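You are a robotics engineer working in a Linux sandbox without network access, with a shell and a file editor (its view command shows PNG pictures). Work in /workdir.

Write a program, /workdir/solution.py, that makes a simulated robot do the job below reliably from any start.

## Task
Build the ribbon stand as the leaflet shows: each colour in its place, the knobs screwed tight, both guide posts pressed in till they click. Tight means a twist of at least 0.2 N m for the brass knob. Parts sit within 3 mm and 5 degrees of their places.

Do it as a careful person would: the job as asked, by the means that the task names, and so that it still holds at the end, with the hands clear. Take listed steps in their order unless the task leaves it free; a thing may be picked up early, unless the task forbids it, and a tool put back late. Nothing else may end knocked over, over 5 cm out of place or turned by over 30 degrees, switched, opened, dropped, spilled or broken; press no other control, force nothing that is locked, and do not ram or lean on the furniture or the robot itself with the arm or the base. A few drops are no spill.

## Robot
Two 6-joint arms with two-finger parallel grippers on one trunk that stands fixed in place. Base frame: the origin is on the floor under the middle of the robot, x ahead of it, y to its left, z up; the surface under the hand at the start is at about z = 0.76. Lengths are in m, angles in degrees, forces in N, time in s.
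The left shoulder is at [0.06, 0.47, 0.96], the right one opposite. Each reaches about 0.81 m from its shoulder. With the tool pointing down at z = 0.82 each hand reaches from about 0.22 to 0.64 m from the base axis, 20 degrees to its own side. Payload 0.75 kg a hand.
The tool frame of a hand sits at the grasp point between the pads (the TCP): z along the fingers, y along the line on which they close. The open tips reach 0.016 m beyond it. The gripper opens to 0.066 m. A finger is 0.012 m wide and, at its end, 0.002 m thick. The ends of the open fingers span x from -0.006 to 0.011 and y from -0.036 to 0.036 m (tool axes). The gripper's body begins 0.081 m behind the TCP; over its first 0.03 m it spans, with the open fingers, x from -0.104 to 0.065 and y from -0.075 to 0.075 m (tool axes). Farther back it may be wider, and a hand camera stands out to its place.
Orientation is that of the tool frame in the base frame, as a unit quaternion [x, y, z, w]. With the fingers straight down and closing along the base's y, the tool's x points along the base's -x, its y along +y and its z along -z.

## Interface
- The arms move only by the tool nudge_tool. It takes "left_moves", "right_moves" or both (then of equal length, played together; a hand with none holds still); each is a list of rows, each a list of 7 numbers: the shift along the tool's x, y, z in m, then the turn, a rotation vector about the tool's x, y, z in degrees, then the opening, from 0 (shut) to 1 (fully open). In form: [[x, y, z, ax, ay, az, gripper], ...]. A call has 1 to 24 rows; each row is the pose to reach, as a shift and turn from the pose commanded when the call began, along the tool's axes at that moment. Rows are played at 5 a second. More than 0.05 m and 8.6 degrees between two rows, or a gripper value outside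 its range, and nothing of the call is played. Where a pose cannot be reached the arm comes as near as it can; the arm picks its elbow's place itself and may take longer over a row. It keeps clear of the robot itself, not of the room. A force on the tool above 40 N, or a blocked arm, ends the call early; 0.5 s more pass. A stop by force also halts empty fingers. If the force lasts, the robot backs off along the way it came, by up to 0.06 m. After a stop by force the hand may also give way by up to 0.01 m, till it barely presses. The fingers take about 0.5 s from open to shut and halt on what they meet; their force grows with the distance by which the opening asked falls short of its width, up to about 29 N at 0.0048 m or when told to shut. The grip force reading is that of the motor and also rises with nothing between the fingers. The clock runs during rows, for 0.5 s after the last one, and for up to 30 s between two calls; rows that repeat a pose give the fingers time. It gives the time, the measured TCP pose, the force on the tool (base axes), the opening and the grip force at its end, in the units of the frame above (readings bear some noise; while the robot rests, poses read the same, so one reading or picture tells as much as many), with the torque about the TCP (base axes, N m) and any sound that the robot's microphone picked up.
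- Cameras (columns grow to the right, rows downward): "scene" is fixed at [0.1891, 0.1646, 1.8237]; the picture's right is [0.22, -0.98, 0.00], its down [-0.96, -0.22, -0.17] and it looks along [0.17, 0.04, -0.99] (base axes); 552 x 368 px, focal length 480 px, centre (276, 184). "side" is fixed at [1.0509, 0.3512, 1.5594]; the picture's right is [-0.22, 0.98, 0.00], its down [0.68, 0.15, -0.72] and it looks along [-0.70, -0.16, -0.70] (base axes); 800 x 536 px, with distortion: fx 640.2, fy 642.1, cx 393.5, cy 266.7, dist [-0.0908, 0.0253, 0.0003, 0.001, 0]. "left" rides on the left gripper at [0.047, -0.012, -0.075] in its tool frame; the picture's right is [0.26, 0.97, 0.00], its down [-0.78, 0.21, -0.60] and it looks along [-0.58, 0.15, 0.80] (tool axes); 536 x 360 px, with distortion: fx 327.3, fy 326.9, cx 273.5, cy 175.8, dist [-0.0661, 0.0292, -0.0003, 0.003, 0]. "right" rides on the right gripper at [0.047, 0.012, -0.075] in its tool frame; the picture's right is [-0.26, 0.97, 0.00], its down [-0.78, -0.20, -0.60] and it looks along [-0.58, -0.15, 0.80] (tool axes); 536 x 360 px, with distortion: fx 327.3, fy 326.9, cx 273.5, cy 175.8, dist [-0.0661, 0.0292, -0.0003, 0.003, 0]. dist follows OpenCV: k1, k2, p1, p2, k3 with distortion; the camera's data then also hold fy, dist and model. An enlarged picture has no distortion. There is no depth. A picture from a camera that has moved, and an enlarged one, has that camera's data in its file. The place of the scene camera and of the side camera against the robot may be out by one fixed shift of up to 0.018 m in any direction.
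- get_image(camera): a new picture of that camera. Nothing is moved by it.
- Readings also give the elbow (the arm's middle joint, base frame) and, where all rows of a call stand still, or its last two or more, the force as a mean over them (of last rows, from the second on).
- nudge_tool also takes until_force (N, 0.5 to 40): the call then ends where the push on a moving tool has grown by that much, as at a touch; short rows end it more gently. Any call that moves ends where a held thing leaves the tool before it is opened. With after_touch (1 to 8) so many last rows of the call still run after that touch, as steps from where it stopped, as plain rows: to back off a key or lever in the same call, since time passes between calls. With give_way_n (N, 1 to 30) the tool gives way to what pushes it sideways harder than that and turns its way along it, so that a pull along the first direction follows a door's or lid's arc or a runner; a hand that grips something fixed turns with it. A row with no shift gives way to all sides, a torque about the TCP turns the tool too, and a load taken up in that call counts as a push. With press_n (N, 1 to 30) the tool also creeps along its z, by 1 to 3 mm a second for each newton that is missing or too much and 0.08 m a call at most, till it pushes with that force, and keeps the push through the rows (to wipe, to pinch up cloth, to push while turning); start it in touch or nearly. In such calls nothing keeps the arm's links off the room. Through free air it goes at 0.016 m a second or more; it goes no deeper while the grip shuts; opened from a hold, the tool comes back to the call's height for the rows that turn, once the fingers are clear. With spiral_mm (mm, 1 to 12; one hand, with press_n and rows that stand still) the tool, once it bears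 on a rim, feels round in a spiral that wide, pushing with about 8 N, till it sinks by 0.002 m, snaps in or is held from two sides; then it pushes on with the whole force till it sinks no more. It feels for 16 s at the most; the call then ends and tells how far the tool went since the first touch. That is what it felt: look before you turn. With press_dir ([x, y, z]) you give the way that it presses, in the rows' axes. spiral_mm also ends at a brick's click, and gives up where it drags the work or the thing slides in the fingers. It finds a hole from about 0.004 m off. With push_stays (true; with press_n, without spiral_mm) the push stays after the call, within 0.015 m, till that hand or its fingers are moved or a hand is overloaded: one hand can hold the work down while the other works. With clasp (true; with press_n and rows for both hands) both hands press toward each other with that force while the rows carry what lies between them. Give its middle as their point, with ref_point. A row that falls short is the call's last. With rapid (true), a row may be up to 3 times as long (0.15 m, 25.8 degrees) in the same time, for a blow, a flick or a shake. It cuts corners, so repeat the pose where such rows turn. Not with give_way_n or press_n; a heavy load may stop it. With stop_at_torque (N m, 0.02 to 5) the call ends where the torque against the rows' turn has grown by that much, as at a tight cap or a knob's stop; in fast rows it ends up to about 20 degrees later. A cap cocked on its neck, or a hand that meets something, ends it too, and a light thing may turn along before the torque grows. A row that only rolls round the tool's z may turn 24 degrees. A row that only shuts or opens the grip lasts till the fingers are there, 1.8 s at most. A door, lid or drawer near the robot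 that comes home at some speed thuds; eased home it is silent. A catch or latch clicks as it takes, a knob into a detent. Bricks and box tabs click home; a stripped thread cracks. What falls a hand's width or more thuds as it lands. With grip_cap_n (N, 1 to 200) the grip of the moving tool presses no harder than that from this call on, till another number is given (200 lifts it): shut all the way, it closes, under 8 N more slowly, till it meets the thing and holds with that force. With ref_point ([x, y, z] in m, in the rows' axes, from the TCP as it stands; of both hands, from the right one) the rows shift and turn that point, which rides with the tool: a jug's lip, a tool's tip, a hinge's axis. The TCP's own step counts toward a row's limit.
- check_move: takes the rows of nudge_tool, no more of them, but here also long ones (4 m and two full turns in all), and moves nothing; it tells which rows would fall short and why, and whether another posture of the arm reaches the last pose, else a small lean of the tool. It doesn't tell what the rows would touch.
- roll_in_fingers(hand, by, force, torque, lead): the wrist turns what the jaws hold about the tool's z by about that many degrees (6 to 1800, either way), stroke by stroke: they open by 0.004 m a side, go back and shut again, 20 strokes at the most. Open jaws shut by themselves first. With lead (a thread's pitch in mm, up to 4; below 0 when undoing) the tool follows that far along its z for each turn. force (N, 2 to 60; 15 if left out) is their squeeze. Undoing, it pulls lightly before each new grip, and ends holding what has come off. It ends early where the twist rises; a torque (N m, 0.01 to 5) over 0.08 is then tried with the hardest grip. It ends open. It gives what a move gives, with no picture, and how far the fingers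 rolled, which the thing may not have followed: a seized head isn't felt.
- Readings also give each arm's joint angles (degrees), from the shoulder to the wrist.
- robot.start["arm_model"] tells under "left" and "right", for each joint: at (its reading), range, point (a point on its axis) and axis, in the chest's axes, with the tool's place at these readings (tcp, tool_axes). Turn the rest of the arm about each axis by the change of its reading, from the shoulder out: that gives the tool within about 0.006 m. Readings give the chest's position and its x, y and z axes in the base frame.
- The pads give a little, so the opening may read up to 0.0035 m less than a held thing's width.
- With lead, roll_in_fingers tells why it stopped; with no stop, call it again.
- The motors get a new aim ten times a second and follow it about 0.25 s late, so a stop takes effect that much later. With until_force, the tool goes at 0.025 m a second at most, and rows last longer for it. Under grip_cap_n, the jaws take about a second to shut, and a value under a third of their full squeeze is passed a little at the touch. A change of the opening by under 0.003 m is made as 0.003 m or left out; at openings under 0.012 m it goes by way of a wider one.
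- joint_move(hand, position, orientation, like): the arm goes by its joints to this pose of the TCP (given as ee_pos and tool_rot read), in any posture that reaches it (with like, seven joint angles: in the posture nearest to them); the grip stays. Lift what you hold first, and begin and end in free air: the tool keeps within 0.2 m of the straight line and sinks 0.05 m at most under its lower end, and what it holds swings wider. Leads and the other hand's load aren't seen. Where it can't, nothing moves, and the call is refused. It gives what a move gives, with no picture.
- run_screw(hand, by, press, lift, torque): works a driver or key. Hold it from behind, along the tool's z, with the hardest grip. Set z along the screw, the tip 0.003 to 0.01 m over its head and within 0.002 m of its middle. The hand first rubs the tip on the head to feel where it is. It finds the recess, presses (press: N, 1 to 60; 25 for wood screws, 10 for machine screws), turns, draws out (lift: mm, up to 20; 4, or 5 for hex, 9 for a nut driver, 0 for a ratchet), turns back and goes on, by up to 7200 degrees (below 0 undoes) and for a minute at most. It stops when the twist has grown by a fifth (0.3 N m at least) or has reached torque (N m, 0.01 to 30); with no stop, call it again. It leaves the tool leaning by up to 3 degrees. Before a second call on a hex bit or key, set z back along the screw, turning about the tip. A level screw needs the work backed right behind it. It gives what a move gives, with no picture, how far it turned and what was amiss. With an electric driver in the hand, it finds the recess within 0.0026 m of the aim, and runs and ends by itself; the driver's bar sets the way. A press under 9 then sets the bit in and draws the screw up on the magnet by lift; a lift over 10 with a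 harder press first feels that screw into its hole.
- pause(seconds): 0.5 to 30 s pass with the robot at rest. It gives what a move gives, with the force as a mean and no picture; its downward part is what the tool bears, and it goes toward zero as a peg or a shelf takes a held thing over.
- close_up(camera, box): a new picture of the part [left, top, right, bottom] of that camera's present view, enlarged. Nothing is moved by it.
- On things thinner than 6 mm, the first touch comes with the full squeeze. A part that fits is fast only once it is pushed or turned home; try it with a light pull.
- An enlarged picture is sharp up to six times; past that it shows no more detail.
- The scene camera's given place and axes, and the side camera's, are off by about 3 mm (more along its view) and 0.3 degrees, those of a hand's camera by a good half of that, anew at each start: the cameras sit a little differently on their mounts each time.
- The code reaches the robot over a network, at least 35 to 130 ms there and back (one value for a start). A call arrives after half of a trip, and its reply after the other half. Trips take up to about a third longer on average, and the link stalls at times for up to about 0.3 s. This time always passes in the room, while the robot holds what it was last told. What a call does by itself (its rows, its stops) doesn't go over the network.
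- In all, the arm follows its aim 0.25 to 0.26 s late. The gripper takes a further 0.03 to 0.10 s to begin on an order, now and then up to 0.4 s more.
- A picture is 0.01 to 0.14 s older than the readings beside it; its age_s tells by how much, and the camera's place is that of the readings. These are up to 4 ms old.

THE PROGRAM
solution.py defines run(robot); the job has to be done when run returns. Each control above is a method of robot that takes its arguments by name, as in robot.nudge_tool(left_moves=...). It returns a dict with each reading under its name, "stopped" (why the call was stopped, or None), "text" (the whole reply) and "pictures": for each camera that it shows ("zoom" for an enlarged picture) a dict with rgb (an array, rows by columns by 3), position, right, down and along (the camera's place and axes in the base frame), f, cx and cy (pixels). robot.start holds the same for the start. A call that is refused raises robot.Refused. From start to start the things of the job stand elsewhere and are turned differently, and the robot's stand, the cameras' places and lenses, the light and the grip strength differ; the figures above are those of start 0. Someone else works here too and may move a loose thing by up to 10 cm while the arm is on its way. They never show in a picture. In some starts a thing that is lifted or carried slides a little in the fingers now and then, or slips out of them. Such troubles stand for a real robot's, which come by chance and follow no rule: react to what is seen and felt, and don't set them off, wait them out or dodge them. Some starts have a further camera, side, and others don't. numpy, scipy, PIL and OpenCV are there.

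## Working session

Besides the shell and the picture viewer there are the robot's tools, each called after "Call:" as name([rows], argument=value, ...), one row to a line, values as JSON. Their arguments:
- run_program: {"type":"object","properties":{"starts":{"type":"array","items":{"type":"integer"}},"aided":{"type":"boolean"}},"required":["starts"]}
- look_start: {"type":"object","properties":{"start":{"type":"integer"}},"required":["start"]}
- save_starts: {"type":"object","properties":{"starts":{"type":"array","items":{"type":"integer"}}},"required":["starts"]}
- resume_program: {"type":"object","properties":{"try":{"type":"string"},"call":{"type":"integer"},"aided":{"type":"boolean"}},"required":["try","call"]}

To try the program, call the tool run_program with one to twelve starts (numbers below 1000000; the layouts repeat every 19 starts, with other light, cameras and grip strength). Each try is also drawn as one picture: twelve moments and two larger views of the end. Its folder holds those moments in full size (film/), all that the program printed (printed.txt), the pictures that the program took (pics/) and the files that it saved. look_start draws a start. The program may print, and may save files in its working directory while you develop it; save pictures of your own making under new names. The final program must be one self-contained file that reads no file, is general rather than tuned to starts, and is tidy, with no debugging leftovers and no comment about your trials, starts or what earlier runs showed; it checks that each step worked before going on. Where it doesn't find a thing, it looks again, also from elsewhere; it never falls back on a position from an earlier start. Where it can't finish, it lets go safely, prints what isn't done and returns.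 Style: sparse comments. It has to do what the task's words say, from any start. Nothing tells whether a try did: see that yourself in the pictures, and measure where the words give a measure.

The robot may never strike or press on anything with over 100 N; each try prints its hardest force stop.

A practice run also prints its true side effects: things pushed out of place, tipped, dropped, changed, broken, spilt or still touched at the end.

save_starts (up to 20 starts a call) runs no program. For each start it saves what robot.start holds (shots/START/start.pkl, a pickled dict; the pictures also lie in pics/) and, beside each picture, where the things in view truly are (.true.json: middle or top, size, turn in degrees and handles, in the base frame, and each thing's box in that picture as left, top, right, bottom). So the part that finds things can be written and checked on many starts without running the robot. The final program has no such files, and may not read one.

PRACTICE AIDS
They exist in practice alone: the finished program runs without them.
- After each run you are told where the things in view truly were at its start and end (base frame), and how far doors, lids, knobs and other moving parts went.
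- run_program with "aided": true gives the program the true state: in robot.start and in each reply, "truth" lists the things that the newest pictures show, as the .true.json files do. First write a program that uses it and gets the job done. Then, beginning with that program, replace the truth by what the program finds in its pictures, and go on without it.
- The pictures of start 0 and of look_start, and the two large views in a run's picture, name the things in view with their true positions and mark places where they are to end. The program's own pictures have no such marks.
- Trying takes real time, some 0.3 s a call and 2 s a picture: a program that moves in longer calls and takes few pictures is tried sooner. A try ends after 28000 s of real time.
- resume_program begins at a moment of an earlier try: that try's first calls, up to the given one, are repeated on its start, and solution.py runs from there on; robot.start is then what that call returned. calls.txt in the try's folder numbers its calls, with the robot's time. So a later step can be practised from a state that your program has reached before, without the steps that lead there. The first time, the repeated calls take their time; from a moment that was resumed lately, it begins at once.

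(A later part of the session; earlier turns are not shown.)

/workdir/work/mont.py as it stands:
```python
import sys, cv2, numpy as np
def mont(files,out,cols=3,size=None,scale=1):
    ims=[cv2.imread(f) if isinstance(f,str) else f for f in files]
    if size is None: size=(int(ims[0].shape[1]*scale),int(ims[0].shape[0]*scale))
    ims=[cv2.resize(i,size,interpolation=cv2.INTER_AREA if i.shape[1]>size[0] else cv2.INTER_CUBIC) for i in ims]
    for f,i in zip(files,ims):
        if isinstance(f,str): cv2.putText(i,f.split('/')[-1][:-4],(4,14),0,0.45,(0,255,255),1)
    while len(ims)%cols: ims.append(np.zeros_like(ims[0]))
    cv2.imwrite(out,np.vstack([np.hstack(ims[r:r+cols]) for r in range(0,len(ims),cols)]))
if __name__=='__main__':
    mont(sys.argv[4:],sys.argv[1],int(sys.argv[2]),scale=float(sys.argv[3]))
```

```bash
cd /workdir; cat src/e_plan.py; cat src/c_model.py
```

```text
# ---------------------------------------------------------------- planning holds

# A finger's sections (z, x from, x to, thickness) and the boxes of the hand's body, in the tool's frame, in mm.
SECTIONS = np.array([(-81, -25, 25, 35), (-50, -28, 30, 30), (-34, -26, 21, 20), (6, -6, 12.5, 5), (16, -3, 11, 2.5)])
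BODY = [((-25, 25), (-75, 75), (-112, -81)), ((-113, -25), (-22, 22), (-135, -95)),
        ((43, 65), (-24, 24), (-89, -67)), ((-30, 25), (-25, 25), (-230, -112))]
WIDTHS = {RING: 0.036, WIDE_REEL: 0.056, NARROW_REEL: 0.056, BAR: 0.024, KNOB: 0.028, POST: 0.016}


@functools.lru_cache(None)
def hand_points(opening):
    points = []
    for z in np.r_[16:-20:-4, -20:-82:-7.5]:
        low, high, thickness = (np.interp(z, SECTIONS[:, 0], SECTIONS[:, k]) for k in (1, 2, 3))
        points += itertools.product(np.linspace(low, high, 5), np.outer([-1, 1], 500 * opening + np.array(
            [0, thickness])).ravel(), [z])
    for box in BODY:
        points += itertools.product(*(np.linspace(a, b, int((b - a) / 14) + 2) for a, b in box))
    return np.array(points) / 1000


def opening_for(shape):
    return min(WIDTHS[shape] + 0.013, Arm.FULL)


class Hold:
    """A way to hold a thing: the tool's pitch against its axis, and where on that axis the pads lie."""

    def __init__(self, pitch, height, cost=0.0, pad=(3, 0, 9)):
        self.pitch, self.height, self.cost = pitch, height, cost
        R = turn([0, 1, 0], pitch) @ hand_rotation(0)
        self.T = pose(R, (UP * height - R @ pad) / 1000)

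    def tool(self, T, spin):
        return T @ pose(turn(UP, spin)) @ self.T


def holds(shape):
    def standing(pitches, tips, price, **options):
        return [Hold(pitch, tips + extra + 7 * np.cos(np.radians(pitch)) + 8 * abs(np.sin(np.radians(pitch))),
                     (pitch / price) ** 2 + extra / 2, **options) for pitch in pitches for extra in (0, 2.5)]

    if shape is POST:
        heights = {False: ((24, 0), (31, 1), (13, 1), (42, 2), (54, 3)), True: ((36, 0), (26, 1), (45, 1))}
        return [Hold(0, 53)] + [
            Hold(sense * (90 + lean), height, (lean / 20) ** 2 + price, (3, 0, 9.5 + abs(lean) / 12))
            for sense in (1, -1) for lean in (0, -15, 15, -30, 30, -45, 45)
            for height, price in heights[abs(lean) > 40]]
    if shape is KNOB:
        return (standing([0], 4, 1, pad=(0, 0, 9)) + standing([15, -15, 30, -30], 3, 15)
                + [Hold(pitch, 15, 4) for pitch in (45, -45, 90, -90, 135, -135)])
    if shape is BAR:
        return standing([0, 10, -10, 20, -20], 0.5, 10)
    return standing([0, 10, -10, 20, -20, 30, -30, 45, -45], 4 if shape is WIDE_REEL else 1.5, 20)


def levelled(thing):
    """The pose of a thing, turned about its axis in the one way that planning counts spins from."""
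    T = thing.T
    if thing.shape in (BAR, KNOB) and thing.axis[2] > 0.7:
        return T
    across = unit(np.cross(UP, thing.axis) if abs(thing.axis[2]) < 0.995 else np.cross(thing.axis, [1, 0, 0]))
    return pose(np.array([np.cross(across, thing.axis), across, thing.axis]).T, T[:3, 3])


def facing(thing, way):
    """The pose of a thing, with its axis turned towards a way if both its ends are alike."""
    if thing.shape in (KNOB, POST) or thing.axis @ way >= 0:
        return thing.T
    return thing.T @ pose(turn([1, 0, 0], 180), 2 * thing.shape.middle)


def cheapest(option):
    return option[0]


def backed(T, distance):
    return T @ pose(None, [0, 0, -distance])


class World:
    """What is known of the things on the table."""

    def __init__(self, table):
        self.table, self.edge = table, WORK_AREA[0]
        self.boards, self.fixed, self.loose, self.placed = [], [Thing("platform", PLATFORM, np.eye(4))], [], []
        self.base = None

    @property
    def built(self):
        return [self.base] + [part.at(self.base.T @ part.T) for part in self.placed] if self.base else []

    def parts(self, name):
        return [thing for thing in self.loose if thing.name == name]

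    def is_loose(self, thing):
        """Whether a part that was found lies by itself, and not in another thing or on a spindle or hole."""
        local = apply(inverse(self.base.T), thing.middle)[:2] * 1000
        mounted = np.linalg.norm(np.array(SPINDLES + HOLES) - local, axis=1).min() < 5 and thing.axis[2] > 0.95
        return (thing.middle[0] > self.edge + 0.006 and not mounted
                and clearance(thing.middle[None], self.loose + self.built)[0] > 0.002)

    def things(self, *but):
        return [thing for thing in self.boards + self.fixed + self.built + self.loose if thing not in but]

    def obstacles(self, *but):
        """All that rises above the table and the boards."""
        return self.things(*self.boards, *but) + [
            Thing("holders", HOLDER_PAIR, board.T) for board in self.boards if board.shape is SHORT_BOARD]

    def room(self, T, opening, *but):
        """How far the hand in a pose stays from everything; its body counts as thicker than it is."""
        local = hand_points(round(opening, 3))
        points, margin = apply(T, local), np.interp(local[:, 2], [-0.07, 0], [0.007, 0])
        floor = np.minimum(clearance(points, self.boards), points[:, 2] - self.table) + 0.004
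        return (np.minimum(clearance(points, self.obstacles(*but)), floor) - margin).min()

    def rating(self, arm, way, opening, *but):
        """What it costs to work in the first of some poses, with room in the second too and all of them in reach."""
        tool = way[0]
        lean, stretch = angle(tool[:3, 2], -UP), max(arm.stretch(step) for step in way)
        q = arm.solve(tool) if lean <= 50 and abs(tool[2, 1]) <= 0.42 and stretch <= 0.99 else None
        room = -1 if q is None else min(self.room(step, opening, *but) for step in way[:2])
        if room < -0.0015:
            return np.inf
        return ((lean / 40) ** 2 + (3 * tool[2, 1]) ** 2 + (max(0.006 - room, 0) / 0.003) ** 2
                + (max(stretch - 0.94, 0) / 0.02) ** 2 + (abs(q[5]) / 165) ** 8 + (q[3] / 60) ** 2)

    def options(self, arm, thing, hold, rise=0.02, but=()):
        """The tool's poses for a hold on a thing that the arm reaches, with their costs, the best first."""
        T, opening = levelled(thing), opening_for(thing.shape)
        tools = [hold.tool(T, spin) for spin in range(0, 360, 180 if thing.shape is BAR else 15)]
        costs = [self.rating(arm, [tool, backed(tool, 0.025), raised(tool, rise)], opening, thing, *but)
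                 for tool in tools]
        return sorted((option for option in zip(costs, tools) if option[0] < np.inf), key=cheapest)

    def inland(self, point):
        """How far a point lies within the outline round the boards and the base, where the table is surely free."""
        corners = np.vstack([apply(board.T, board.shape.points)[:, :2] for board in self.boards + [self.base]])
        return cv2.pointPolygonTest(cv2.convexHull(np.float32(corners)), point[:2].tolist(), True)

    def way_out(self, thing):
        """The shift over the table that takes a thing farthest from the others."""
        points = apply(thing.T, thing.shape.lines[0]) + UP * 0.003

        def freedom(shift):
            room = clearance(points + np.linspace(0, 1, 6)[:, None, None] * shift, self.things(thing), 0.03)
            blocked = room.min() < min(room[0].min() - 0.001, 0.001)
            return room[-1].mean() + room[-1].min() - blocked + min(self.inland(thing.middle + shift), 0) / 2

        return max((length * heading(way) for length in (0.015, 0.03, 0.045) for way in range(0, 360, 20)), key=freedom)

    def free_spots(self, thing):
        """Places where a thing can be set down flat and clear of the others."""
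        radius = np.hypot(*thing.shape.high[:2]) / 1.4 if thing.shape is not POST else 0.03
        rim = np.array([radius * heading(k) for k in range(0, 360, 30)] + [[0, 0, 0]])
        for x, y in itertools.product(np.arange(0.26, 0.5, 0.015), np.arange(-0.15, 0.7, 0.015)):
            spot = np.array([x, y, self.table + 0.004])
            if self.inland(spot) < radius - 0.02:
                continue
            inside = clearance(spot + rim * (1 + 0.008 / radius), self.boards) < 0
            if inside.any() != inside.all():
                continue
            spot[2] = self.table + 0.008 * inside.all()
            room = clearance(spot + rim + UP * 0.008, self.obstacles(thing), 0.04).min()
            if room > 0.012:
                yield spot, room


# ---------------------------------------------------------------- shapes

class Shape:
    """Solids and visible edges of a thing in its own frame, given in mm."""

    def __init__(self, rods=(), blocks=(), circles=(), lobes=()):
        self.rods = np.reshape(rods, (-1, 5)) / 1000  # x, y, radius, low, high
        self.blocks = np.reshape(blocks, (-1, 4)) / 1000  # half length, half width, low, high
        lines = [(np.zeros((0, 3)),) * 2]
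        for x, y, radius, z, *wave in np.reshape(circles, (-1, 4)).tolist() + list(lobes):
            count = int(max(16, 3 * radius))
            phase = (np.arange(count)[:, None] + [0, 0.01]) * 2 * np.pi / count
            reach = radius + (wave[0] * np.cos(wave[1] * phase) if wave else 0)
            points = np.stack([x + reach * np.cos(phase), y + reach * np.sin(phase), z + 0 * phase], -1) / 1000
            lines.append((points[:, 0], unit(points[:, 1] - points[:, 0])))
        self.hulls = [np.array(list(itertools.product((-a, a), (-b, b), ends))) for a, b, *ends in self.blocks]
        for corners in self.hulls:
            lines += [self.segment(p, q, 0.005) for p, q in itertools.combinations(corners, 2) if (p != q).sum() == 1]
        self.lines = [np.vstack(part) for part in zip(*lines)]
        self.hulls += [np.array([[x, y, z] + r * heading(k) for z in ends for k in range(0, 360, 15)])
                       for x, y, r, *ends in self.rods]
        self.points = np.vstack(self.hulls)
        self.low, self.high = self.points.min(0), self.points.max(0)
        self.middle, self.radius = (self.low + self.high) / 2, np.linalg.norm(self.high - self.low) / 2

    @staticmethod
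    def segment(a, b, step):
        count = int(np.linalg.norm(b - a) / step) + 1
        return a + (np.arange(count)[:, None] + 0.5) / count * (b - a), np.tile(unit(b - a), (count, 1))

    def edges(self, eye):
        """Points and directions of the edges, with the rods' outlines as seen from an eye."""
        lines = [self.lines]
        for x, y, radius, low, high in self.rods:
            way = eye - [x, y, 0]
            if np.hypot(*way[:2]) > 1.5 * radius:
                for side in (-1, 1):
                    foot = [x, y, 0] + radius * heading(
                        bearing(way) + side * np.degrees(np.arccos(radius / np.hypot(*way[:2]))))
                    lines.append(self.segment(foot + UP * low, foot + UP * high, 0.002))
        return [np.vstack(part) for part in zip(*lines)]

    def distance(self, points):
        x, y, z = np.moveaxis(points, -1, 0)
        solids = [(np.hypot(x - a, y - b) - r, np.maximum(low - z, z - high)) for a, b, r, low, high in self.rods]
        solids += [(np.abs(x) - a, np.abs(y) - b, np.maximum(low - z, z - high)) for a, b, low, high in self.blocks]
        return np.min([np.sqrt(sum(np.maximum(d, 0) ** 2 for d in sides)) + np.minimum(np.max(sides, 0), 0)
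                       for sides in solids], 0)


def reel_shape(height):
    return Shape(rods=[(0, 0, 28, 0, 1.5), (0, 0, 26.3, 1.5, height - 1.5), (0, 0, 28, height - 1.5, height)],
                 circles=[(0, 0, 28, 0), (0, 0, 28, height), (0, 0, 13.7, height), (0, 0, 8.65, height)])


# The base's y points from the row of holes to the row of spindles.
SPINDLES = [(-82, 18), (0, 18), (82, 18)]
HOLES = [(-41, -40), (41, -40)]
BASE = Shape(blocks=[(125, 60, 0, 22)],
             rods=[(x, y, *size) for x, y in SPINDLES
                   for size in ((8, 22, 78.6), (6.5, 78.6, 80.6), (2.9, 80.6, 96.3))],
             circles=[(x, y, *size) for x, y in SPINDLES for size in ((8, 22), (6.5, 80.6), (2, 97.3))]
             + [(x, y, 4.7, 21.8) for x, y in HOLES])
RING = Shape(rods=[(0, 0, 18, 0, 11)], circles=[(0, 0, 18, 0), (0, 0, 18, 11), (0, 0, 8.7, 11)])
WIDE_REEL, NARROW_REEL = reel_shape(29), reel_shape(16)
BAR = Shape(blocks=[(102, 12, 0, 10)], circles=[(x, 0, 3.7, 10) for x, _ in SPINDLES] * 3)
KNOB = Shape(rods=[(0, 0, 8, 0, 9.3), (0, 0, 13.5, 9.3, 20.3)], circles=[(0, 0, 8, 0)],
             lobes=[(0, 0, 13.5, 9.2, 0.6, 8), (0, 0, 12.8, 20.9, 0.6, 8)])
POST_BODY = Shape(rods=[(0, 0, 8, 11, 15), (0, 0, 6, 15, 52), (0, 0, 7.9, 52, 56.1)])
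PEG = Shape(rods=[(0, 0, 4, 0.5, 10)], circles=[(0, 0, 3.1, 0)])
POST = Shape(rods=[(0, 0, 4, 0.5, 11), *1000 * POST_BODY.rods],
             circles=[(0, 0, *size) for size in ((3.1, 0), (8, 11), (8, 15), (8, 15), (6.1, 15.1), (6.1, 51.9),
                                                 (7.9, 52), (7.1, 56.8))])
LONG_BOARD = Shape(blocks=[(140, 95, 0, 8)])
HOLDERS = [(-45, -70), (45, -70)]
HOLDER_PAIR = Shape(rods=[(x, y, 9, 8, 20) for x, y in HOLDERS])
SHORT_BOARD = Shape(blocks=[(115, 100, 0, 8)], rods=1000 * HOLDER_PAIR.rods,
                    circles=[(x, y, radius, 20) for x, y in HOLDERS for radius in (9, 4.6)])
LEAFLET = Shape(blocks=[(5, 220, 0, 310)])
PLATFORM = Shape(blocks=[(180, 610, 780, 835)], rods=[(60, y, 85, 835, 1000) for y in (-470, 470)])


class Thing:
    def __init__(self, name, shape, T=None):
        self.name, self.shape, self.T = name, shape, T
        self.shaky = False

    @property
    def middle(self):
        return apply(self.T, self.shape.middle)

    @property
    def axis(self):
        return self.T[:3, 2]

    def at(self, T):
        return Thing(self.name, self.shape, T)


def clearance(points, things, enough=0.02):
    """The distance of each point from the nearest thing, up to a distance that is enough."""
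    result = np.full(points.shape[:-1], enough)
    for thing in things:
        local = apply(inverse(thing.T), points)
        near = ((local > thing.shape.low - enough) & (local < thing.shape.high + enough)).all(-1)
        if near.any():
            result[near] = np.minimum(result[near], thing.shape.distance(local[near]))
    return result


# ---------------------------------------------------------------- fitting shapes to pictures

SIGHT = np.r_[np.geomspace(0.0008, 0.025, 18), np.arange(0.03, 0.2, 0.006)]


class Evidence:
    """The colour steps that pictures show across a thing's visible edges. Moves are in mm and degrees."""

    def __init__(self, thing, pictures, others, reach):
        self.depth = max(6, int(reach))
        parts = [self.gather(thing, picture, others, reach) for picture in pictures]
        self.slopes, self.offsets, self.strengths = (np.vstack(part) for part in zip(*parts))
        self.count = len(self.slopes)

    def gather(self, thing, picture, others, reach):
        points, ways = thing.shape.edges(apply(inverse(thing.T), picture.eye))
        points, ways = apply(thing.T, points), ways @ thing.T[:3, :3].T
        rays = unit(picture.eye - points)
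        sight = points[:, None] + SIGHT[:, None] * rays[:, None]
        pixels = picture.project(points)
        seen = picture.shows(pixels, 4) & (np.abs((rays * ways).sum(1)) < 0.95)
        seen[seen] = clearance(sight[seen], [thing, *others], 0.001).min(1) > -0.0002
        seen &= ~picture.screened(points)
        if not seen.any():
            return np.zeros((0, 6)), np.zeros((0, self.depth)), np.zeros((0, self.depth))
        points, ways, rays, pixels = points[seen], ways[seen], rays[seen], pixels[seen]
        across = unit(np.cross(rays, ways))
        along = unit(picture.project(points + 0.001 * ways) - pixels)
        normal = along[:, ::-1] * [1, -1]
        scale = ((picture.project(points + 0.001 * across) - pixels) * normal).sum(1)
        step = max(0.5, np.median(np.abs(scale)) / 8)
        half = int(reach * np.median(np.abs(scale)) / step) + 6
        spots = pixels[:, None] + step * np.arange(-half, half + 1)[:, None] * normal[:, None]
        profile = np.mean([picture.sample(spots + 2 * k * step * along[:, None], picture.smooth)
                           for k in range(-2, 3)], 0)
        change = np.linalg.norm(profile[:, 2:] - profile[:, :-2], axis=2) / (profile[:, 1:-1].mean(2) + 30)
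        clear = picture.sample(spots, picture.hidden) == 0
        change *= ((clear | ~clear[:, half, None]) & picture.shows(spots, 3))[:, 1:-1]
        before, here, after = change[:, :-2], change[:, 1:-1], change[:, 2:]
        peaks = np.where((here > before) & (here >= after) & (before * after > 0), here, 0)
        offsets = np.arange(2 - half, half - 1) + (after - before) / np.maximum(4 * here - 2 * (before + after), 1e-6)
        best = np.argsort(-peaks, axis=1)[:, :self.depth]
        peaks, offsets = np.take_along_axis(peaks, best, 1), np.take_along_axis(offsets, best, 1)
        slopes = np.c_[across, np.cross(1000 * (points - thing.middle), across) * np.pi / 180]
        return slopes, offsets * step / scale[:, None], peaks ** 2 / (peaks ** 2 + 0.06 ** 2)

    def likeness(self, moves, blur):
        miss = self.offsets - (moves @ self.slopes.T)[..., None]
        return self.strengths * np.exp(-0.5 * np.minimum((miss / blur) ** 2, 50))

    def support(self, moves, blur=0.4):
        return self.likeness(moves, blur).max(-1).sum(-1) / max(self.count, 1)

    def settle(self, move, blurs, stiffness, home):
        for blur in np.repeat(blurs, 3):
            share = self.likeness(move, blur) * self.strengths
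            share *= 0.1 / blur ** 2 / (share.sum(1, keepdims=True) + 0.15)
            move = np.linalg.solve(self.slopes.T @ (self.slopes * share.sum(1, keepdims=True)) + stiffness,
                                   self.slopes.T @ (share * self.offsets).sum(1) + stiffness @ home)
        return move


def fit(thing, pictures, others, spread, axes=np.eye(3)):
    """The pose that suits the pictures best, and the share of its edges that they show (NaN if out of sight).

    spread tells how far off the thing's pose may be along and about the axes, in mm and degrees.
    """
    root = np.kron(np.eye(2), axes) * np.maximum(spread, 0.01)
    stiffness, first = np.linalg.inv(root @ root.T), thing
    random = np.random.default_rng(0)

    def moved(thing, move):
        R = rot(np.radians(move[3:]))
        return thing.at(pose(R, thing.middle + move[:3] / 1000 - R @ thing.middle) @ thing.T)

    def home(thing):
        return np.r_[1000 * (first.middle - thing.middle), np.degrees(rotvec(first.T[:3, :3] @ thing.T[:3, :3].T))]

    reach = min(2.5 * max(*spread[:3], 12 * thing.shape.radius * max(spread[3:])) + 1.5, 16)
    evidence, trials = Evidence(thing, pictures, others, reach), []
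    guesses = random.normal(size=(int(150 * reach), 6)) @ root.T
    scores = np.concatenate([evidence.support(part, 0.9) for part in np.array_split(guesses, int(reach))])
    for guess in [np.zeros(6), *guesses[np.argsort(-scores)[:int(reach / 2) + 2]]]:
        trial = moved(thing, evidence.settle(guess, [1.0, 0.6], stiffness, np.zeros(6)))
        if any(np.abs(home(trial) - home(other)).max() < 0.7 for _, other, _ in trials):
            continue
        for blurs in ([0.7, 0.5], [0.35, 0.25]):
            close = Evidence(trial, pictures, others, 2.5)
            move = close.settle(np.zeros(6), blurs, stiffness, home(trial))
            trial = moved(trial, move)
        support = close.support(move) if close.count >= 25 else np.nan
        trials.append((support - 0.004 * home(trial) @ stiffness @ home(trial), trial, support))
    _, best, support = max(trials, key=lambda trial: np.nan_to_num(trial[0], nan=-9))
    return best.T, support


def right_way_round(post, pictures, others):
    """The pose of a post, turned end for end if its peg shows at the other end: the rest looks alike both ways."""
    def showing(T):
        evidence = Evidence(Thing("peg", PEG, T), pictures, [*others, Thing("body", POST_BODY, post.T)], 2.5)
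        return (evidence.support(np.zeros(6), 0.5) - 0.3) * evidence.count

    flipped = post.T @ pose(turn([1, 0, 0], 180), UP * 0.0673)
    log("    peg %.1f %.1f" % (showing(post.T), showing(flipped)))  #dev
    return flipped if showing(flipped) > showing(post.T) + 2 else post.T
```

```bash
cd /workdir; grep -n "STEP guide" runs/056_start271828/log.txt | head; awk '/STEP guide/{f=1} f' runs/056_start271828/log.txt | cut -c1-220 | head -90; cat work/offer3.py; cat work/dev.py
```

```text
543:STEP guide post False
554:STEP guide post True
621:STEP guide post False
646:STEP guide post True
705:STEP guide post True
758:STEP guide post True
797:STEP guide post True
845:STEP guide post True
887:STEP guide post True
929:STEP guide post True
STEP guide post False
  SNAP 884 step 1527.9 cpu 86
  plan None inf
  handover 90 0.1
  #151 fit guide post 0.67 [ 0.1 -0.4 -0.5] [ 1.  -1.  -0.1] 
    peg 4.8 -6.3
  #152 fit guide post nan [ 0. -0.  0.] [ 0. -0. -0.] 
  #153 fit guide post 0.05 [ 0.  -0.5 -0.1] [-0.   0.  -0.1] 
TROUBLE the guide post is not where it was seen
  #154 survey
  #155 fit base 0.83 [-0.9 -0.3  0.2] [ 0.  -0.  -0.3] 
STEP guide post True
  SNAP 914 step 1567.9 cpu 90
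  #156 fit base 0.91 [0.7 0.1 0.3] [ 0.2 -0.1  0.1] 
    peg -0.0 -12.5
  #157 examined guide post 0.13 [0.19 0.18 0.21] [459. 235. 797.] 0.00 [0. 0. 0.] [0. 0. 0.] 
  found guide post [('0.39', [476.0, -185.0, 768.0], '0.24'), ('0.24', [482.0, -171.0, 769.0], '-0.11'), ('0.18', [469.0, -182.0, 793.0], '-0.99'), ('0.16', [465.0, -197.0, 786.0], '-0.98'), ('0.14', [454.0, -240.0, 766.
    peg 17.9 -5.8
  #158 examined guide post 0.60 [0.58 0.59 0.61] [ 475. -186.  771.] 0.35 [0. 0. 0.] [0. 0. 0.] 
    peg 17.8 -5.8
  #159 examined guide post 0.60 [0.58 0.59 0.61] [ 475. -186.  771.] 0.35 [0. 0. 0.] [0. 0. 0.] 
    peg -4.1 13.0
  #160 examined guide post 0.44 [0.41 0.52 0.38] [ 474. -186.  770.] 0.36 [0. 0. 0.] [0. 0. 0.] 
    peg -1.5 0.4
  #161 examined guide post 0.33 [0.32 0.28 0.38] [ 466. -183.  799.] 0.21 [0. 0. 0.] [0. 0. 0.] 
    peg -3.9 -1.7
  #162 examined guide post 0.33 [0.31 0.32 0.34] [ 468. -200.  771.] 0.25 [0. 0. 0.] [0. 0. 0.] 
  found guide post [('0.01', [349.0, -151.0, 793.0], '0.98'), ('0.01', [426.0, -140.0, 797.0], '0.97'), ('0.01', [444.0, -144.0, 796.0], '0.98')]
    peg -7.5 -10.2
  #163 examined guide post 0.02 [0.03 0.03 0.03] [ 380. -143.  776.] 0.00 [0. 0. 0.] [0. 0. 0.] 
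  found guide post [('0.37', [457.0, 184.0, 810.0], '0.99'), ('0.31', [451.0, 142.0, 809.0], '1.00'), ('0.28', [423.0, -68.0, 773.0], '-0.11'), ('0.26', [434.0, 157.0, 809.0], '1.00'), ('0.23', [445.0, 144.0, 865.0], '1.
  found guide post [('0.32', [425.0, -68.0, 773.0], '0.01'), ('0.24', [436.0, -56.0, 772.0], '-0.13'), ('0.15', [430.0, -49.0, 795.0], '0.94'), ('0.12', [414.0, -64.0, 793.0], '0.97'), ('0.02', [430.0, -113.0, 798.0], '0
    peg -10.5 9.9
  #164 examined guide post 0.54 [0.48 0.53 0.55] [431. -59. 775.] 0.33 [0. 0. 0.] [0. 0. 0.] 
    peg -10.8 6.8
  #165 examined guide post 0.53 [0.5  0.51 0.55] [431. -59. 775.] 0.33 [0. 0. 0.] [0. 0. 0.] 
    peg 10.4 -10.7
  #166 examined guide post 0.59 [0.52 0.61 0.57] [431. -59. 774.] 0.34 [0. 0. 0.] [0. 0. 0.] 
    peg 0.2 -5.9
  #167 examined guide post 0.29 [0.28 0.23 0.36] [431. -50. 795.] 0.17 [0. 0. 0.] [0. 0. 0.] 
  plan None inf
  handover 90 0.0
  #168 fit guide post 0.61 [ 0.   1.4 -1.2] [ 0.1 -0.1 -0.1] 
    peg 6.4 -2.3
  #169 fit guide post 0.67 [-0.5 -0.4  0.6] [ 0.8 -0.7 -0.1] 
    settled 1 [-1.3  -0.34] above -2.0 askew 0.05
    settled 1 [-0.58 -0.39] above 9.1 askew -0.05
    sunk 1 above 0.5 beyond 0.02 [-6.8 -7.4  2.2]
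  gripped 0.0115 32.8 [-0.33 -0.32 -0.75]
    slid 0.6141385054347984 0.7752787903714795
  #170 held guide post 0.78 [-1.9 -0.5  0.9] [ 0. -8.  0.] G [-22.3  -0.5   7. ] [ 0.99 -0.    0.15] w 11.5
  #171 held guide post 0.78 [-0.5  0.   0. ] [-0.   0.1  0.1] G [-22.8  -0.6   7. ] [0.99 0.   0.15] w 10.8
  #172 offered post 0.78 [ 2.6 -0.5  2.7] [ 7.7  7.4 -1.4] 
  #173 offered post 0.70 [ 0.  -0.3  0.1] [ 0.1  0.1 -0. ] 
    settled 2 [-0.73 -0.32] above 4.6 askew -0.80
    sunk 1 above -0.6 beyond -0.05 [-3.9  8.2 -0.3]
  gripped 0.0144 [1.04 0.61 1.43]
  #174 held guide post 0.75 [0.1 0.8 1. ] [0.4 0.8 0. ] G [ 1.5 -0.9 61.6] [ 0.    0.02 -1.  ] w 14.4
  SNAP 992 fetched 1743.2 cpu 113
  #175 held guide post 0.79 [-0.1  0.1  0.2] [0.1 0.  0. ] G [ 1.4 -0.9 61.8] [ 0.    0.02 -1.  ] w 14.4
  #176 fit base 0.77 [-0.2  0.2  0.1] [ 0.  -0.   0.1] 
  #177 fit base 0.78 [-0.3  0.2  0.1] [ 0.  -0.   0.2] 
    settled 2 [0.07 0.41] above 6.2 askew -0.51
    sunk 3 above 1.7 beyond 0.62 [-7.3  5.8  9.1]
  entered -8.8 [3.09 1.01 2.2 ]
  #178 fit base 0.91 [-0.1 -0.  -0. ] [ 0.  0. -0.] 
  #179 fit base 0.91 [-0.2 -0.  -0. ] [ 0. -0. -0.] 
  #180 fit guide post 0.81 [ 0.3 -0.4 -0.1] [0.3 0.8 0. ] 
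  seat [-0.51  0.11 -0.12] 0.8
    settled 0 [-0.38  0.41] above 6.2 askew 0.03
    sunk 2 above 5.1 beyond 1.15 [-1.3  0.5 10.2]
    push [-7.2  4.1 12.8] [457.67 232.72 829.75] 
  HEARD 1013 1766.3 ['heard: snap'] {'heard': 'snap'}
    push [-2.3  0.7 15.7] [457.95 233.86 828.94] snap
  #181 fit base 0.90 [0.2 0.  0.1] [-0. -0.  0.] 
  #182 fit base 0.90 [0.3 0.  0. ] [-0. -0. -0.] 
  #183 fit guide post 0.80 [-0.   0.2  0.1] [-0.3  0.2  0. ] 
  seat [ 0.11 -0.14  0.06] 0.4
STEP guide post False
  SNAP 1017 step 1769.5 cpu 113
  plan None inf
  handover -90 0.2
  #184 fit guide post 0.65 [ 0.2  0.  -1. ] [-0.4 -0.1  0.3] 
    peg 4.4 -2.3
  #185 fit guide post 0.72 [-0.1 -0.1  0. ] [-0.2  0.1 -0.2] 
    settled 0 [-0.67  0.53] above -0.0 askew 0.17
    settled 1 [-0.87 -0.1 ] above 5.9 askew -0.44
    sunk 2 above -0.7 beyond 0.14 [0.6 0.7 4. ]
  gripped 0.0108 33.1 [ 0.16 -0.91  1.16]
    slid 0.47838277509086036 0.5644865882182852
exec(open('/workdir/work/dev.py').read())
def log(*a): pass
runs=sorted(glob.glob('runs/04[89]_*')+glob.glob('runs/054_*'))[int(sys.argv[1])::2]
out=[]
CAP=UP*0.065
for d in runs:
    run=os.path.basename(d); N=notes(run)
    for i,n in enumerate(N):
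        if n['what']!='offered post' or N[i-1]['what']=='offered post' or N[i+1]['what']!='offered post': continue
        p,q=npic(n),npic(N[i+1])
        Lt,Rt=N[i+1]['hands'][0][0],n['hands'][1][0]
        used=N[i+1]['thing'][2]
        seen=None
        if N[i+2]['what']=='held guide post':
            G=inverse(N[i+2]['hands'][0][0])@N[i+2]['thing'][2]; seen=(1000*apply(G,CAP),G[:3,2])
        t,_=nthings(n); t.T=n['thing'][1]; res={}
        def rel(T): return 1000*(apply(T,CAP)-apply(used,CAP))@Lt[:3,:3]
        pads=Rt@pose(None,PADS)
        F=[(deg,)+fit(t.at(pads@pose(turn([0,1,0],deg))@inverse(pads)@t.T),[p],[],[2.5,2.5,2.5,1.5,3,1.5],Rt[:3,:3]) for deg in (-10,-5,0,5,10,15)]
        for name,price in (('free',0),('p2',0.002),('p5',0.005)):
            deg,A,a=max(F,key=lambda f:np.nan_to_num(f[2])-price*abs(f[0]))
            B,b=fit(t.at(A),[q],[],[1.5,1.5,1.5,1,1,1],Rt[:3,:3])
            res[name]=(a,b,rel(B),np.degrees(rotvec(B[:3,:3]@t.T[:3,:3].T))@Rt[:3,:3])
        out.append((run,i,seen,res,inverse(Rt)@t.T,[f[2] for f in F]))
pickle.dump(out,open('work/offer3_%s.pkl'%sys.argv[1],'wb'))
import pickle,glob,sys,os
for f in sorted(glob.glob('/workdir/src/*.py')): exec(compile(open(f).read(),f,'exec'))
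np.set_printoptions(precision=2,suppress=True,linewidth=170)
sys.path.insert(0,'/workdir/work')
from mont import mont
def P(t):
    p=Picture.__new__(Picture); p.rgb,p.T,p.f,p.centre=t[:4]; p.given=p.T; p.arm=None; p.other_hands=[]; return p
def gam(a,g=0.8): return (255*(a[:,:,::-1]/255.)**g).astype(np.uint8).copy()
def grid(p,o,u,v,w,h,s=12,name=''):
    a,b=np.meshgrid(np.arange(-w*s//2,w*s//2)/s,-np.arange(-h*s//2,h*s//2)/s)
    im=gam(p.sample(p.project(o+(a[...,None]*u+b[...,None]*v)/1000)))
    ov=im.copy()
    for k in range(-100,101,5):
        c=(0,255,255) if k==0 else (0,255,0)
        x=w*s//2+k*s; y=h*s//2-k*s
        cv2.line(ov,(x,0),(x,h*s),c,1); cv2.line(ov,(0,y),(w*s,y),c,1)
    im=cv2.addWeighted(im,0.7,ov,0.3,0); cv2.putText(im,name,(4,14),0,0.5,(0,255,255),1)
    return im
import time, json
class FakeRobot:
    def __init__(s,start): s.start=start
def unpack(d,arms):
    p=Picture.__new__(Picture); p.rgb=cv2.imdecode(d['png'],1); p.T,p.given,p.f,p.centre=d['T'],d['given'],d['f'],d['centre']
    p.arm=arms.get(d['arm']); p.joints=d['joints']; p.opening=d['opening']; p.other_hands=[]; return p
def load(k,cal=True):
    f=glob.glob(f'/workdir/runs/01[01]_start{190+k}/data.pkl')[0]
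    d=pickle.load(open(f,'rb')); r=FakeRobot(d['start'])
    arms={n:Arm(r,n) for n in('left','right')}; O=Overhead(r)
    pics=[unpack(p,arms) for p in d['pics']]
    z=None
    if cal:
        c=pickle.load(open(f'/workdir/work/cal{k}.pkl','rb'))
        for n,a in arms.items(): a.offset,a.mount,a.shift=c[n]
        O.T=c['O']; z=c['z']
        for p in pics: p.T=p.arm.camera_pose(p) if p.arm else O.T
    return arms,O,pics,d['truth'],z
def log(*a): print(*a)
def draw(p,things,others=(),scale=1,crop=None,g=0.8):
    im=gam(p.rgb,g)
    o=np.zeros(2)
    if crop:
        c=p.project(things[0].middle); h=int(crop*p.f/np.linalg.norm(p.eye-things[0].middle)); o=np.round(c-h).astype(int)
        im=cv2.warpAffine(im,np.float32([[1,0,-o[0]],[0,1,-o[1]]]),(2*h,2*h)); scale=scale/(2*h)
    im=cv2.resize(im,None,fx=scale,fy=scale,interpolation=cv2.INTER_CUBIC)
    for t in things:
        pts,w=t.shape.edges(apply(inverse(t.T),p.eye)); pts=apply(t.T,pts); rays=unit(p.eye-pts)
        sight=pts[:,None]+SIGHT[:,None]*rays[:,None]
        seen=clearance(sight,[*things,*others],0.001).min(1)>-0.0002
        px=p.project(pts); hid=p.screened(pts)
        for q,hh in zip(px[seen],hid[seen]):
            if np.abs(q).max()<1e4: cv2.circle(im,tuple((((q-o+0.5)*scale-0.5)*16).astype(int).tolist()),16,(0,0,255) if hh else (0,255,0),-1,cv2.LINE_AA,4)
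    return im
def heard(*a): pass
def note(*a): pass
SHAPES={**{n:v[0] for n,v in KINDS.items()},'leaflet':LEAFLET,'platform':PLATFORM}
def offline(k):
    arms,O,pics,truth,z=load(k)
    j=Job.__new__(Job); j.left,j.right=arms['left'],arms['right']; j.world=w=World(z); j.base_seen_from=None; j.held={j.left:None,j.right:None}; j.arms=(j.left,j.right); j.holds={}; j.failed=[]; j.finder=None; j.as_found=[1]; j.last_seen=[]; j.doubtful=[]; j.eyes=[]
    for n,T in pickle.load(open(f'/workdir/work/world{k}.pkl','rb')):
        t=Thing(n,SHAPES[n],T)
        if n=='leaflet': w.fixed.append(t)
        elif 'board' in n: w.boards.append(t)
        elif n=='base': w.base=t
        else: w.loose.append(t)
    return j
def notes(run):
    return pickle.load(open(glob.glob(f'/workdir/runs/{run}*/notes.pkl')[0],'rb'))
def npic(n):
    p=P((cv2.imdecode(n['jpg'],1),n['T'],n['f'],n['centre'])); p.other_hands=n.get('hands',[]); return p
def nthings(n):
    return Thing(n['thing'][0],SHAPES[n['thing'][0]],n['thing'][2]),[Thing(a,SHAPES[a],T) for a,T in n['others']]
def played(*a): pass
def snapshot(*a): pass
def keep(*a): pass
def learned(*a): pass
def refpic(run):
    ref = pickle.load(open(glob.glob("/workdir/runs/%s*/ref.pkl" % run)[0], "rb"))
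    r = Picture.__new__(Picture); r.__dict__.update(ref["d"]); r.rgb = cv2.imdecode(ref["jpg"], 1); return r
def snap(run, count):
    ref = pickle.load(open(glob.glob("/workdir/runs/%s*/ref.pkl" % run)[0], "rb"))
    G = globals()
    table = {n: v for n, v in G.items() if isinstance(v, Shape) or (isinstance(v, type) and n in ("Job", "Arm", "World", "Thing", "Hold", "Overhead", "Picture"))}
    table.update({"step%d" % k: s for k, s in enumerate(STEPS)}); table.update(robot=FakeRobot(ref["start"]), reference=refpic(run))
    class U(pickle.Unpickler):
        def persistent_load(self, n): return table[n]
    return U(open(glob.glob("/workdir/runs/%s*/snap%d.pkl" % (run, count))[0], "rb")).load()[0]
```

```bash
cd /workdir; cat src/a_core.py | sed -n 150,548p
```

```text
    def hidden(self):
        """The pixels that show the fingers, or nothing."""
        mask = cv2.dilate(np.uint8(~self.rgb.any(-1)), np.ones((5, 5)))
        for corners in self.fingers(1.5):
            cv2.fillConvexPoly(mask, cv2.convexHull(self.project(corners).astype(np.int32)), 1)
        return mask * np.uint8(255)

    def finger_faces(self):
        return [ConvexHull(corners).equations for corners in self.fingers(0)]

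    def screened(self, points):
        """Whether a finger lies between the eye and each point."""
        result = np.zeros(len(points), bool)
        for faces in self.finger_faces:
            start, end = (ends @ faces[:, :3].T + faces[:, 3] for ends in (points, self.eye))
            share = start / (start - end + 1e-12)
            result |= np.where(start > end, share, 0).max(1) < np.where(start > end, 1, share).min(1)
        return result

    @property
    def eye(self):
        return self.T[:3, 3]

    @property
    def size(self):
        return np.array(self.rgb.shape[1::-1])

    def project(self, points):
        local = (np.asarray(points, float) - self.eye) @ self.T[:3, :3]
        return self.f * local[..., :2] / np.maximum(local[..., 2:], 1e-4) + self.centre

    def local_rays(self, pixels):
        xy = (np.asarray(pixels, float) - self.centre) / self.f
        return np.concatenate([xy, np.ones_like(xy[..., :1])], -1)

    def on_level(self, pixels, z):
        rays = self.local_rays(pixels) @ self.T[:3, :3].T
        return self.eye + rays * (z - self.eye[2]) / np.minimum(rays[..., 2:], -0.05)

    def shows(self, pixels, margin=0):
        return ((pixels >= margin) & (pixels <= self.size - 1 - margin)).all(-1)

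    def sample(self, pixels, image=None):
        pixels = np.asarray(pixels, np.float32)
        return cv2.remap(self.rgb if image is None else image, pixels[..., 0], pixels[..., 1], cv2.INTER_LINEAR)


class Plan:
    """A picture redrawn as seen from straight above, true to scale at one height."""

    def __init__(self, picture, z, area, step):
        self.z, self.step = z, step
        self.origin = np.array([area[0], area[2]])
        x, y = np.meshgrid(np.arange(area[0], area[1], step), np.arange(area[2], area[3], step))
        self.points = np.stack([x, y, np.full_like(x, z)], -1)
        self.pixels = picture.project(self.points)
        self.rgb = picture.sample(self.pixels)
        self.valid = picture.shows(self.pixels) & self.rgb.any(-1)

    def place(self, pixels):
        xy = self.origin + self.step * np.asarray(pixels, float)
        return np.concatenate([xy, np.full_like(xy[..., :1], self.z)], -1)


# ---------------------------------------------------------------- arms

class Arm:
    """One arm. Poses and joint angles are the true ones, that is the readings plus the calibration."""
    JOINTS = [0, 1, 3, 4, 5, 6]
    FULL = 0.066
    STIFFNESS = np.array([3, 4.6, 4, 0.6, 0.65, 0.17])  # N m a degree

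    def __init__(self, robot, name):
        self.robot, self.name = robot, name
        model = robot.start["arm_model"][name]
        chest = np.array(robot.start["chest position"])
        self.points = np.array(model["point"])[self.JOINTS] + chest
        self.axes = unit(np.array(model["axis"])[self.JOINTS])
        self.at = np.array(model["at"])[self.JOINTS]
        self.limits = np.array(model["range"])[self.JOINTS]
        self.tool = pose(squared(np.array(model["tool_axes"]).T), np.array(model["tcp"]) + chest)
        self.shoulder = self.points[1]
        self.side = 1 if name == "left" else -1
        self.hand = np.sign(self.axes[5] @ self.tool[:3, 2])
        self.camera = pose(turn(UP, 90 - 15 * self.side) @ turn([1, 0, 0], -36.6),
                           [0.0472, -0.0125 * self.side, -0.0754])
        self.offset, self.shift, self.mount = np.zeros(6), np.zeros(3), np.eye(4)
        # How far each joint rests from its command after a move down and after a move up its scale.
        self.lag = np.array([[0.22, 2.2, 0.75, 0.3, 0.25, 0.3], [-0.22, 0.3, 0.05, -0.3, -0.25, -0.3]])
        self.command, self.way = None, np.zeros(6)
        self.opening = self.FULL
        self.sounds = ""
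        self.read(robot.start)

    def chain(self, q):
        T, origins, axes = np.eye(4), [], []
        for point, axis, change in zip(self.points, self.axes, np.radians(q - self.at)):
            origins.append(T[:3, :3] @ point + T[:3, 3])
            axes.append(T[:3, :3] @ axis)
            R = rot(axis * change)
            T = T @ pose(R, point - R @ point)
        T = T @ self.tool
        return T, np.vstack([np.cross(axes, T[:3, 3] - origins).T, np.array(axes).T])

    def forward(self, q):
        return shifted(self.chain(q)[0], self.shift)

    def converge(self, T, q):
        for _ in range(40):
            now, jacobian = self.chain(q)
            error = np.r_[T[:3, 3] - now[:3, 3], rotvec(T[:3, :3] @ now[:3, :3].T)]
            if np.abs(error).max() < 1e-6:
                return q
            step = np.linalg.solve(jacobian.T @ jacobian + 1e-7 * np.eye(6), jacobian.T @ error)
            q = q + np.degrees(step) * min(1, 0.4 / np.abs(step).max())
        return None

    def stretch(self, T):
        """The wrist's distance from the shoulder, as a share of the most that it can be."""
        wrist = apply(T @ inverse(self.tool), self.points[4])
        length = np.linalg.norm(np.diff(self.points[[1, 2, 4]], axis=0), axis=1).sum()
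        return np.linalg.norm(wrist - self.shoulder) / length

    def solve(self, T, seed=None):
        """Joint angles for a pose, or None where it is out of reach."""
        if self.stretch(T) > 0.997:
            return None
        fresh = seed is None
        if fresh:
            way = bearing(T[:3, 3] - 0.2 * T[:3, 2] - self.shoulder)
            sense = np.sign(self.axes[0, 2])
            upright = swing(T[:3, 2], -UP) @ T[:3, :3]
            seed = np.array([sense * way, 10, 90, 0, 80 - 45 * T[:3, 2] @ heading(way),
                             sense * wrap(way - bearing(-upright[:, 0]))])
        q = self.converge(shifted(T, -self.shift), seed)
        if q is None:
            return None
        if fresh:
            q[5] = wrap(q[5])
        read = q - self.offset
        inside = (read > self.limits[:, 0] + 4).all() and (read < self.limits[:, 1] - 4).all()
        return q if inside and q[2] > 18 else None

    def read(self, reply):
        x, y, z, w = unit(reply[self.name + "_tool_rot"])
        R = rot(unit([x, y, z]) * 2 * np.arctan2(np.linalg.norm([x, y, z]), w))
        rough = np.array(reply[self.name + "_joint angles"])[self.JOINTS]
        self.given = pose(R, reply[self.name + "_ee_pos"])
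        jacobian = self.chain(rough)[1]
        now = self.chain(rough)[0]
        error = np.r_[self.given[:3, 3] - now[:3, 3], rotvec(R @ now[:3, :3].T)]
        weight = np.r_[[1e4] * 3, [1e3] * 3]
        rows = np.vstack([jacobian * weight[:, None], 500 * np.eye(6)])
        self.reading = rough + np.degrees(np.linalg.lstsq(rows, np.r_[error * weight, np.zeros(6)], rcond=None)[0])
        self.width = reply[self.name + "_width"]
        self.force = np.array(reply[self.name + "_contact_force"])
        self.sounds += str(reply.get("heard") or "")
        self.reply = reply
        return reply

    @property
    def q(self):
        return self.reading + self.offset

    @property
    def T(self):
        return self.forward(self.q)

    def wait(self, seconds=0.5):
        return self.read(self.robot.pause(seconds=seconds))

    def synchronise(self):
        """Sets the command anew where the arm stands, after a call that has changed it by itself."""
        command = self.reading - self.lag.mean(0)
        T = self.chain(command)[0]
        vector = rotvec(T[:3, :3])
        half = np.linalg.norm(vector) / 2
        with contextlib.suppress(self.robot.Refused):
            self.read(self.robot.joint_move(
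                hand=self.name, position=T[:3, 3].tolist(), like=np.insert(command, 2, 0).tolist(),
                orientation=np.r_[unit(vector) * np.sin(half), np.cos(half)].tolist()))
        self.command, self.way = command, np.zeros(6)

    def play(self, commands):
        """Sends joint commands as rows, split where a step would be too long."""
        dense, last = [], self.command
        for command in commands:
            for count in itertools.count(int(np.abs(command - last).max() / 10) + 1):
                steps = np.linspace(last, command, count + 1)
                poses = [self.chain(q)[0] for q in steps]
                if (np.array([gap(A, B) for A, B in zip(poses, poses[1:])]) < [0.045, 8]).all():
                    break
            dense += list(steps[1:])
            last = command
        for first in range(0, len(dense), 24):
            part = dense[first:first + 24]
            back = inverse(self.chain(self.command)[0])
            rows = [[*D[:3, 3], *np.degrees(rotvec(D[:3, :3])), self.opening / self.FULL]
                    for D in (back @ self.chain(command)[0] for command in part)]
            reply = self.read(self.robot.nudge_tool(**{self.name + "_moves": np.round(rows, 7).tolist()}))
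            self.command = part[-1].copy()
            played(self)  #dev
            if reply["stopped"] or "out of reach" in reply["text"]:
                self.command = None
                raise Trouble("the %s arm fell short: %s" % (self.name, reply["stopped"] or "out of reach"))

    def follow(self, path, learn=True):
        """Goes through true joint angles, taking up each joint's friction ahead of its way."""
        if self.command is None:
            self.synchronise()
        here, commands = self.q, []
        ahead = self.command - self.reading
        travel = np.zeros(6)
        for q in path:
            step = q - here
            moving = np.abs(step) > 0.025
            travel = np.where(moving, np.where(step * travel > 0, travel, 0) + step, travel)
            ahead = np.where(moving, -np.where(step > 0, self.lag[1], self.lag[0]), ahead)
            commands.append(q - self.offset + ahead)
            here = np.where(moving, q, here)
        self.way = np.where(travel != 0, np.sign(travel), self.way)
        self.play(commands + commands[-1:])
        if learn:
            for j in np.nonzero(np.abs(travel) > 0.6)[0]:
                side = int(travel[j] > 0)
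                change = np.clip(self.reading[j] - self.command[j] - self.lag[side, j], -1, 1)
                self.lag[side, j] += 0.7 * change
                self.lag[1 - side, j] += 0.3 * change * (j == SHOULDER_JOINT)
                learned(self, j, side, travel[j])  #dev

    def trim(self, step):
        """Turns joints by small angles; one that turns back first crosses its slack."""
        moving = np.abs(step) > 0.03
        back = moving & (step * self.way <= 0)
        slack = -np.where(step > 0, self.lag[1], self.lag[0]) - (self.command - self.reading)
        command = self.relaxed(~moving & (np.arange(6) < 3)) + step * moving + 0.75 * slack * back
        self.way = np.where(moving, np.sign(step), self.way)
        self.play([command] * 2)

    def relaxed(self, joints=True):
        """The command with these joints in the middle of their slack, so that they do not creep on."""
        loaded = joints & (self.way != 0)
        self.way[loaded] = 0
        return np.where(loaded, self.reading - self.lag.mean(0), self.command)

    def relax(self):
        if self.command is None:
            self.synchronise()
        if self.way.any():
            self.play([self.relaxed()])

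    def unload(self):
        """Lifts the tool a little by the shoulder alone, so that it does not drag what it bears on."""
        self.relax()
        self.trim(-0.8 * np.eye(6)[SHOULDER_JOINT])

    def slopes(self, point):
        """How far a point of the tool moves for a degree of each joint."""
        now, jacobian = self.chain(self.q)
        return np.radians(jacobian[:3] + np.cross(jacobian[3:].T, now[:3, :3] @ point).T)

    def arc(self, point):
        """The way that a point of the tool goes for each unit that the shoulder alone raises it."""
        slope = self.slopes(point)[:, SHOULDER_JOINT]
        return slope / slope[2]

    def settle(self, T, point, tolerance=0.00045, twist=2.0):
        """Trims the wrist, which steps finest, till the shoulder can lower a point to where a pose has it."""
        for attempt in range(12):
            now = self.T
            miss = apply(T, point) - apply(now, point)
            error = (miss - self.arc(point) * miss[2])[:2]
            askew = np.degrees(rotvec(T[:3, :3] @ now[:3, :3].T) @ now[:3, 2])
            ease = 1 + attempt / 9
            if np.linalg.norm(error) < tolerance * ease and abs(askew) < twist * ease:
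                break
            if np.linalg.norm(error) > 0.005:
                self.go(shifted(T, -self.arc(point) * miss[2]), learn=False)
                continue
            rows = np.vstack([self.slopes(point)[:2], 0.002 * now[:3, 2] @ self.chain(self.q)[1][3:], 5e-5 * np.eye(6)])
            wanted = np.r_[error * (np.abs(error) > tolerance / 3), 0.002 * askew, np.zeros(6)]
            step = np.linalg.lstsq(rows[:, 3:], wanted, rcond=None)[0]
            step[2] *= abs(step[2]) > 0.7 * twist
            self.trim(np.r_[0, 0, 0, step])
        log("    settled", attempt, 1000 * error, "above %.1f askew %.2f" % (-1000 * miss[2], askew))  #dev

    def sink(self, point, height):
        """Lowers a point by the shoulder alone, to a height or till it bears; returns how far it stays above."""
        j = SHOULDER_JOINT
        command = self.relaxed(np.arange(6) != j)
        command[j], self.way[j] = self.reading[j] - self.lag[1, j], 1
        for attempt in range(8):
            above = apply(self.T, point)[2] - height
            beyond = command[j] - self.reading[j] + self.lag[1, j]
            if above < 0.001 or (beyond > 0.5 and self.force[2] > 8) or beyond > 2:
                break
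            command[j] += np.clip(above / -self.slopes(point)[2, j], 0.25, 0.5 if attempt else 2.5)
            self.play([command.copy()] * 2)
        log("    sunk", attempt, "above %.1f beyond %.2f" % (1000 * above, beyond), self.force)  #dev
        return apply(self.T, point)[2] - height

    def land(self, T, point, beyond=0.0, **precision):
        """Lines a point up a little above where a pose has it, then lowers it there, or some way beyond."""
        self.go(shifted(T, 0.005 * self.arc(point)), 0.007)
        self.settle(T, point, **precision)
        return self.sink(point, apply(T, point)[2] - beyond) - beyond

    def push(self, point, force):
        """Presses a point of the tool straight down, ever harder, up to a force or till something snaps in."""
        j, command = SHOULDER_JOINT, self.command.copy()
        command[j] = max(command[j], self.reading[j] - self.lag[1, j])
        for _ in range(int(force / 2.5)):
            command = command - 3 * np.degrees(self.slopes(point)[2]) / self.STIFFNESS
            self.play([command] * 2)
            log("    push", self.force, 1000 * apply(self.T, point), self.sounds)  #dev
            if self.clicked or self.force[2] > force or np.linalg.norm(self.force) > 33:
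                break
        self.way[:] = 1

    @property
    def clicked(self):
        return "snap" in self.sounds or "click" in self.sounds

    def carry(self, point, place, learn=True):
        """Takes a point of the tool to a place without turning the tool."""
        self.go(shifted(self.T, place - apply(self.T, point)), 0.01, learn)
        return apply(self.T, point) - place

    def line(self, T, step=0.02, start=None, seed=None):
        """Joint angles along the straight way to a pose, or None."""
        start, q = (self.T, self.q) if start is None else (start, seed)
        distance, degrees = gap(start, T)
        count = int(max(distance / step, degrees / 6)) + 1
        path = []
        for k in range(count):
            q = self.solve(blend(start, T, (k + 1) / count), q)
            if q is None:
                return None
            path.append(q)
        return path

    def go(self, T, step=0.02, learn=True):
        path = self.line(T, step)
        if path is None:
            raise Trouble("a pose is out of reach")
        self.follow(path, learn)

    def shift_along(self, way):
        """Goes straight along a way, or as much of it as the arm reaches."""
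        for share in (1, 0.8, 0.6, 0.4, 0.2):
            path = self.line(shifted(self.T, share * way), 0.01)
            if path:
                return self.follow(path)

    def rise(self, height):
        self.shift_along(UP * height)

    def back_off(self, distance):
        self.shift_along(-distance * self.T[:3, 2])

    def grip(self, opening):
        self.relax()
        self.opening = float(np.clip(opening, 0, self.FULL))
        self.play([self.command] * 3)

    @property
    def rolled(self):
        return self.reading[5] * self.hand

    @property
    def twist(self):
        """The torque that resists a forward roll."""
        return -float(np.array(self.reply[self.name + "_ft_torque"]) @ self.T[:3, 2])

    def roll(self, degrees, step=23.5, **options):
        """Turns the last joint alone, about the tool's z; tells whether the torque stopped it."""
        turns = np.linspace(0, degrees, int(abs(degrees) / step) + 2)[1:]
        rows = [[0, 0, 0, 0, 0, float(a), self.opening / self.FULL] for a in turns]
        stopped = self.read(self.robot.nudge_tool(**{self.name + "_moves": rows}, **options))["stopped"]
        self.command[5] += degrees * self.hand
        self.way[5] = np.sign(degrees) * self.hand
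        if stopped:
            self.command, self.way = self.reading.copy(), np.ones(6)
            if "torque" not in stopped:
                raise Trouble("the %s arm was stopped: %s" % (self.name, stopped))
        return bool(stopped)

    def camera_pose(self, picture):
        return self.forward(picture.joints + self.offset) @ self.camera @ self.mount

    def look(self):
        self.wait()
        width, height = self.robot.start["pictures"][self.name]["rgb"].shape[1::-1]
        picture = Picture(self.robot.close_up(camera=self.name, box=[0, 0, width, height])["pictures"]["zoom"])
        picture.arm, picture.joints, picture.opening = self, self.reading, self.width
        picture.T = self.camera_pose(picture)
        return picture
```

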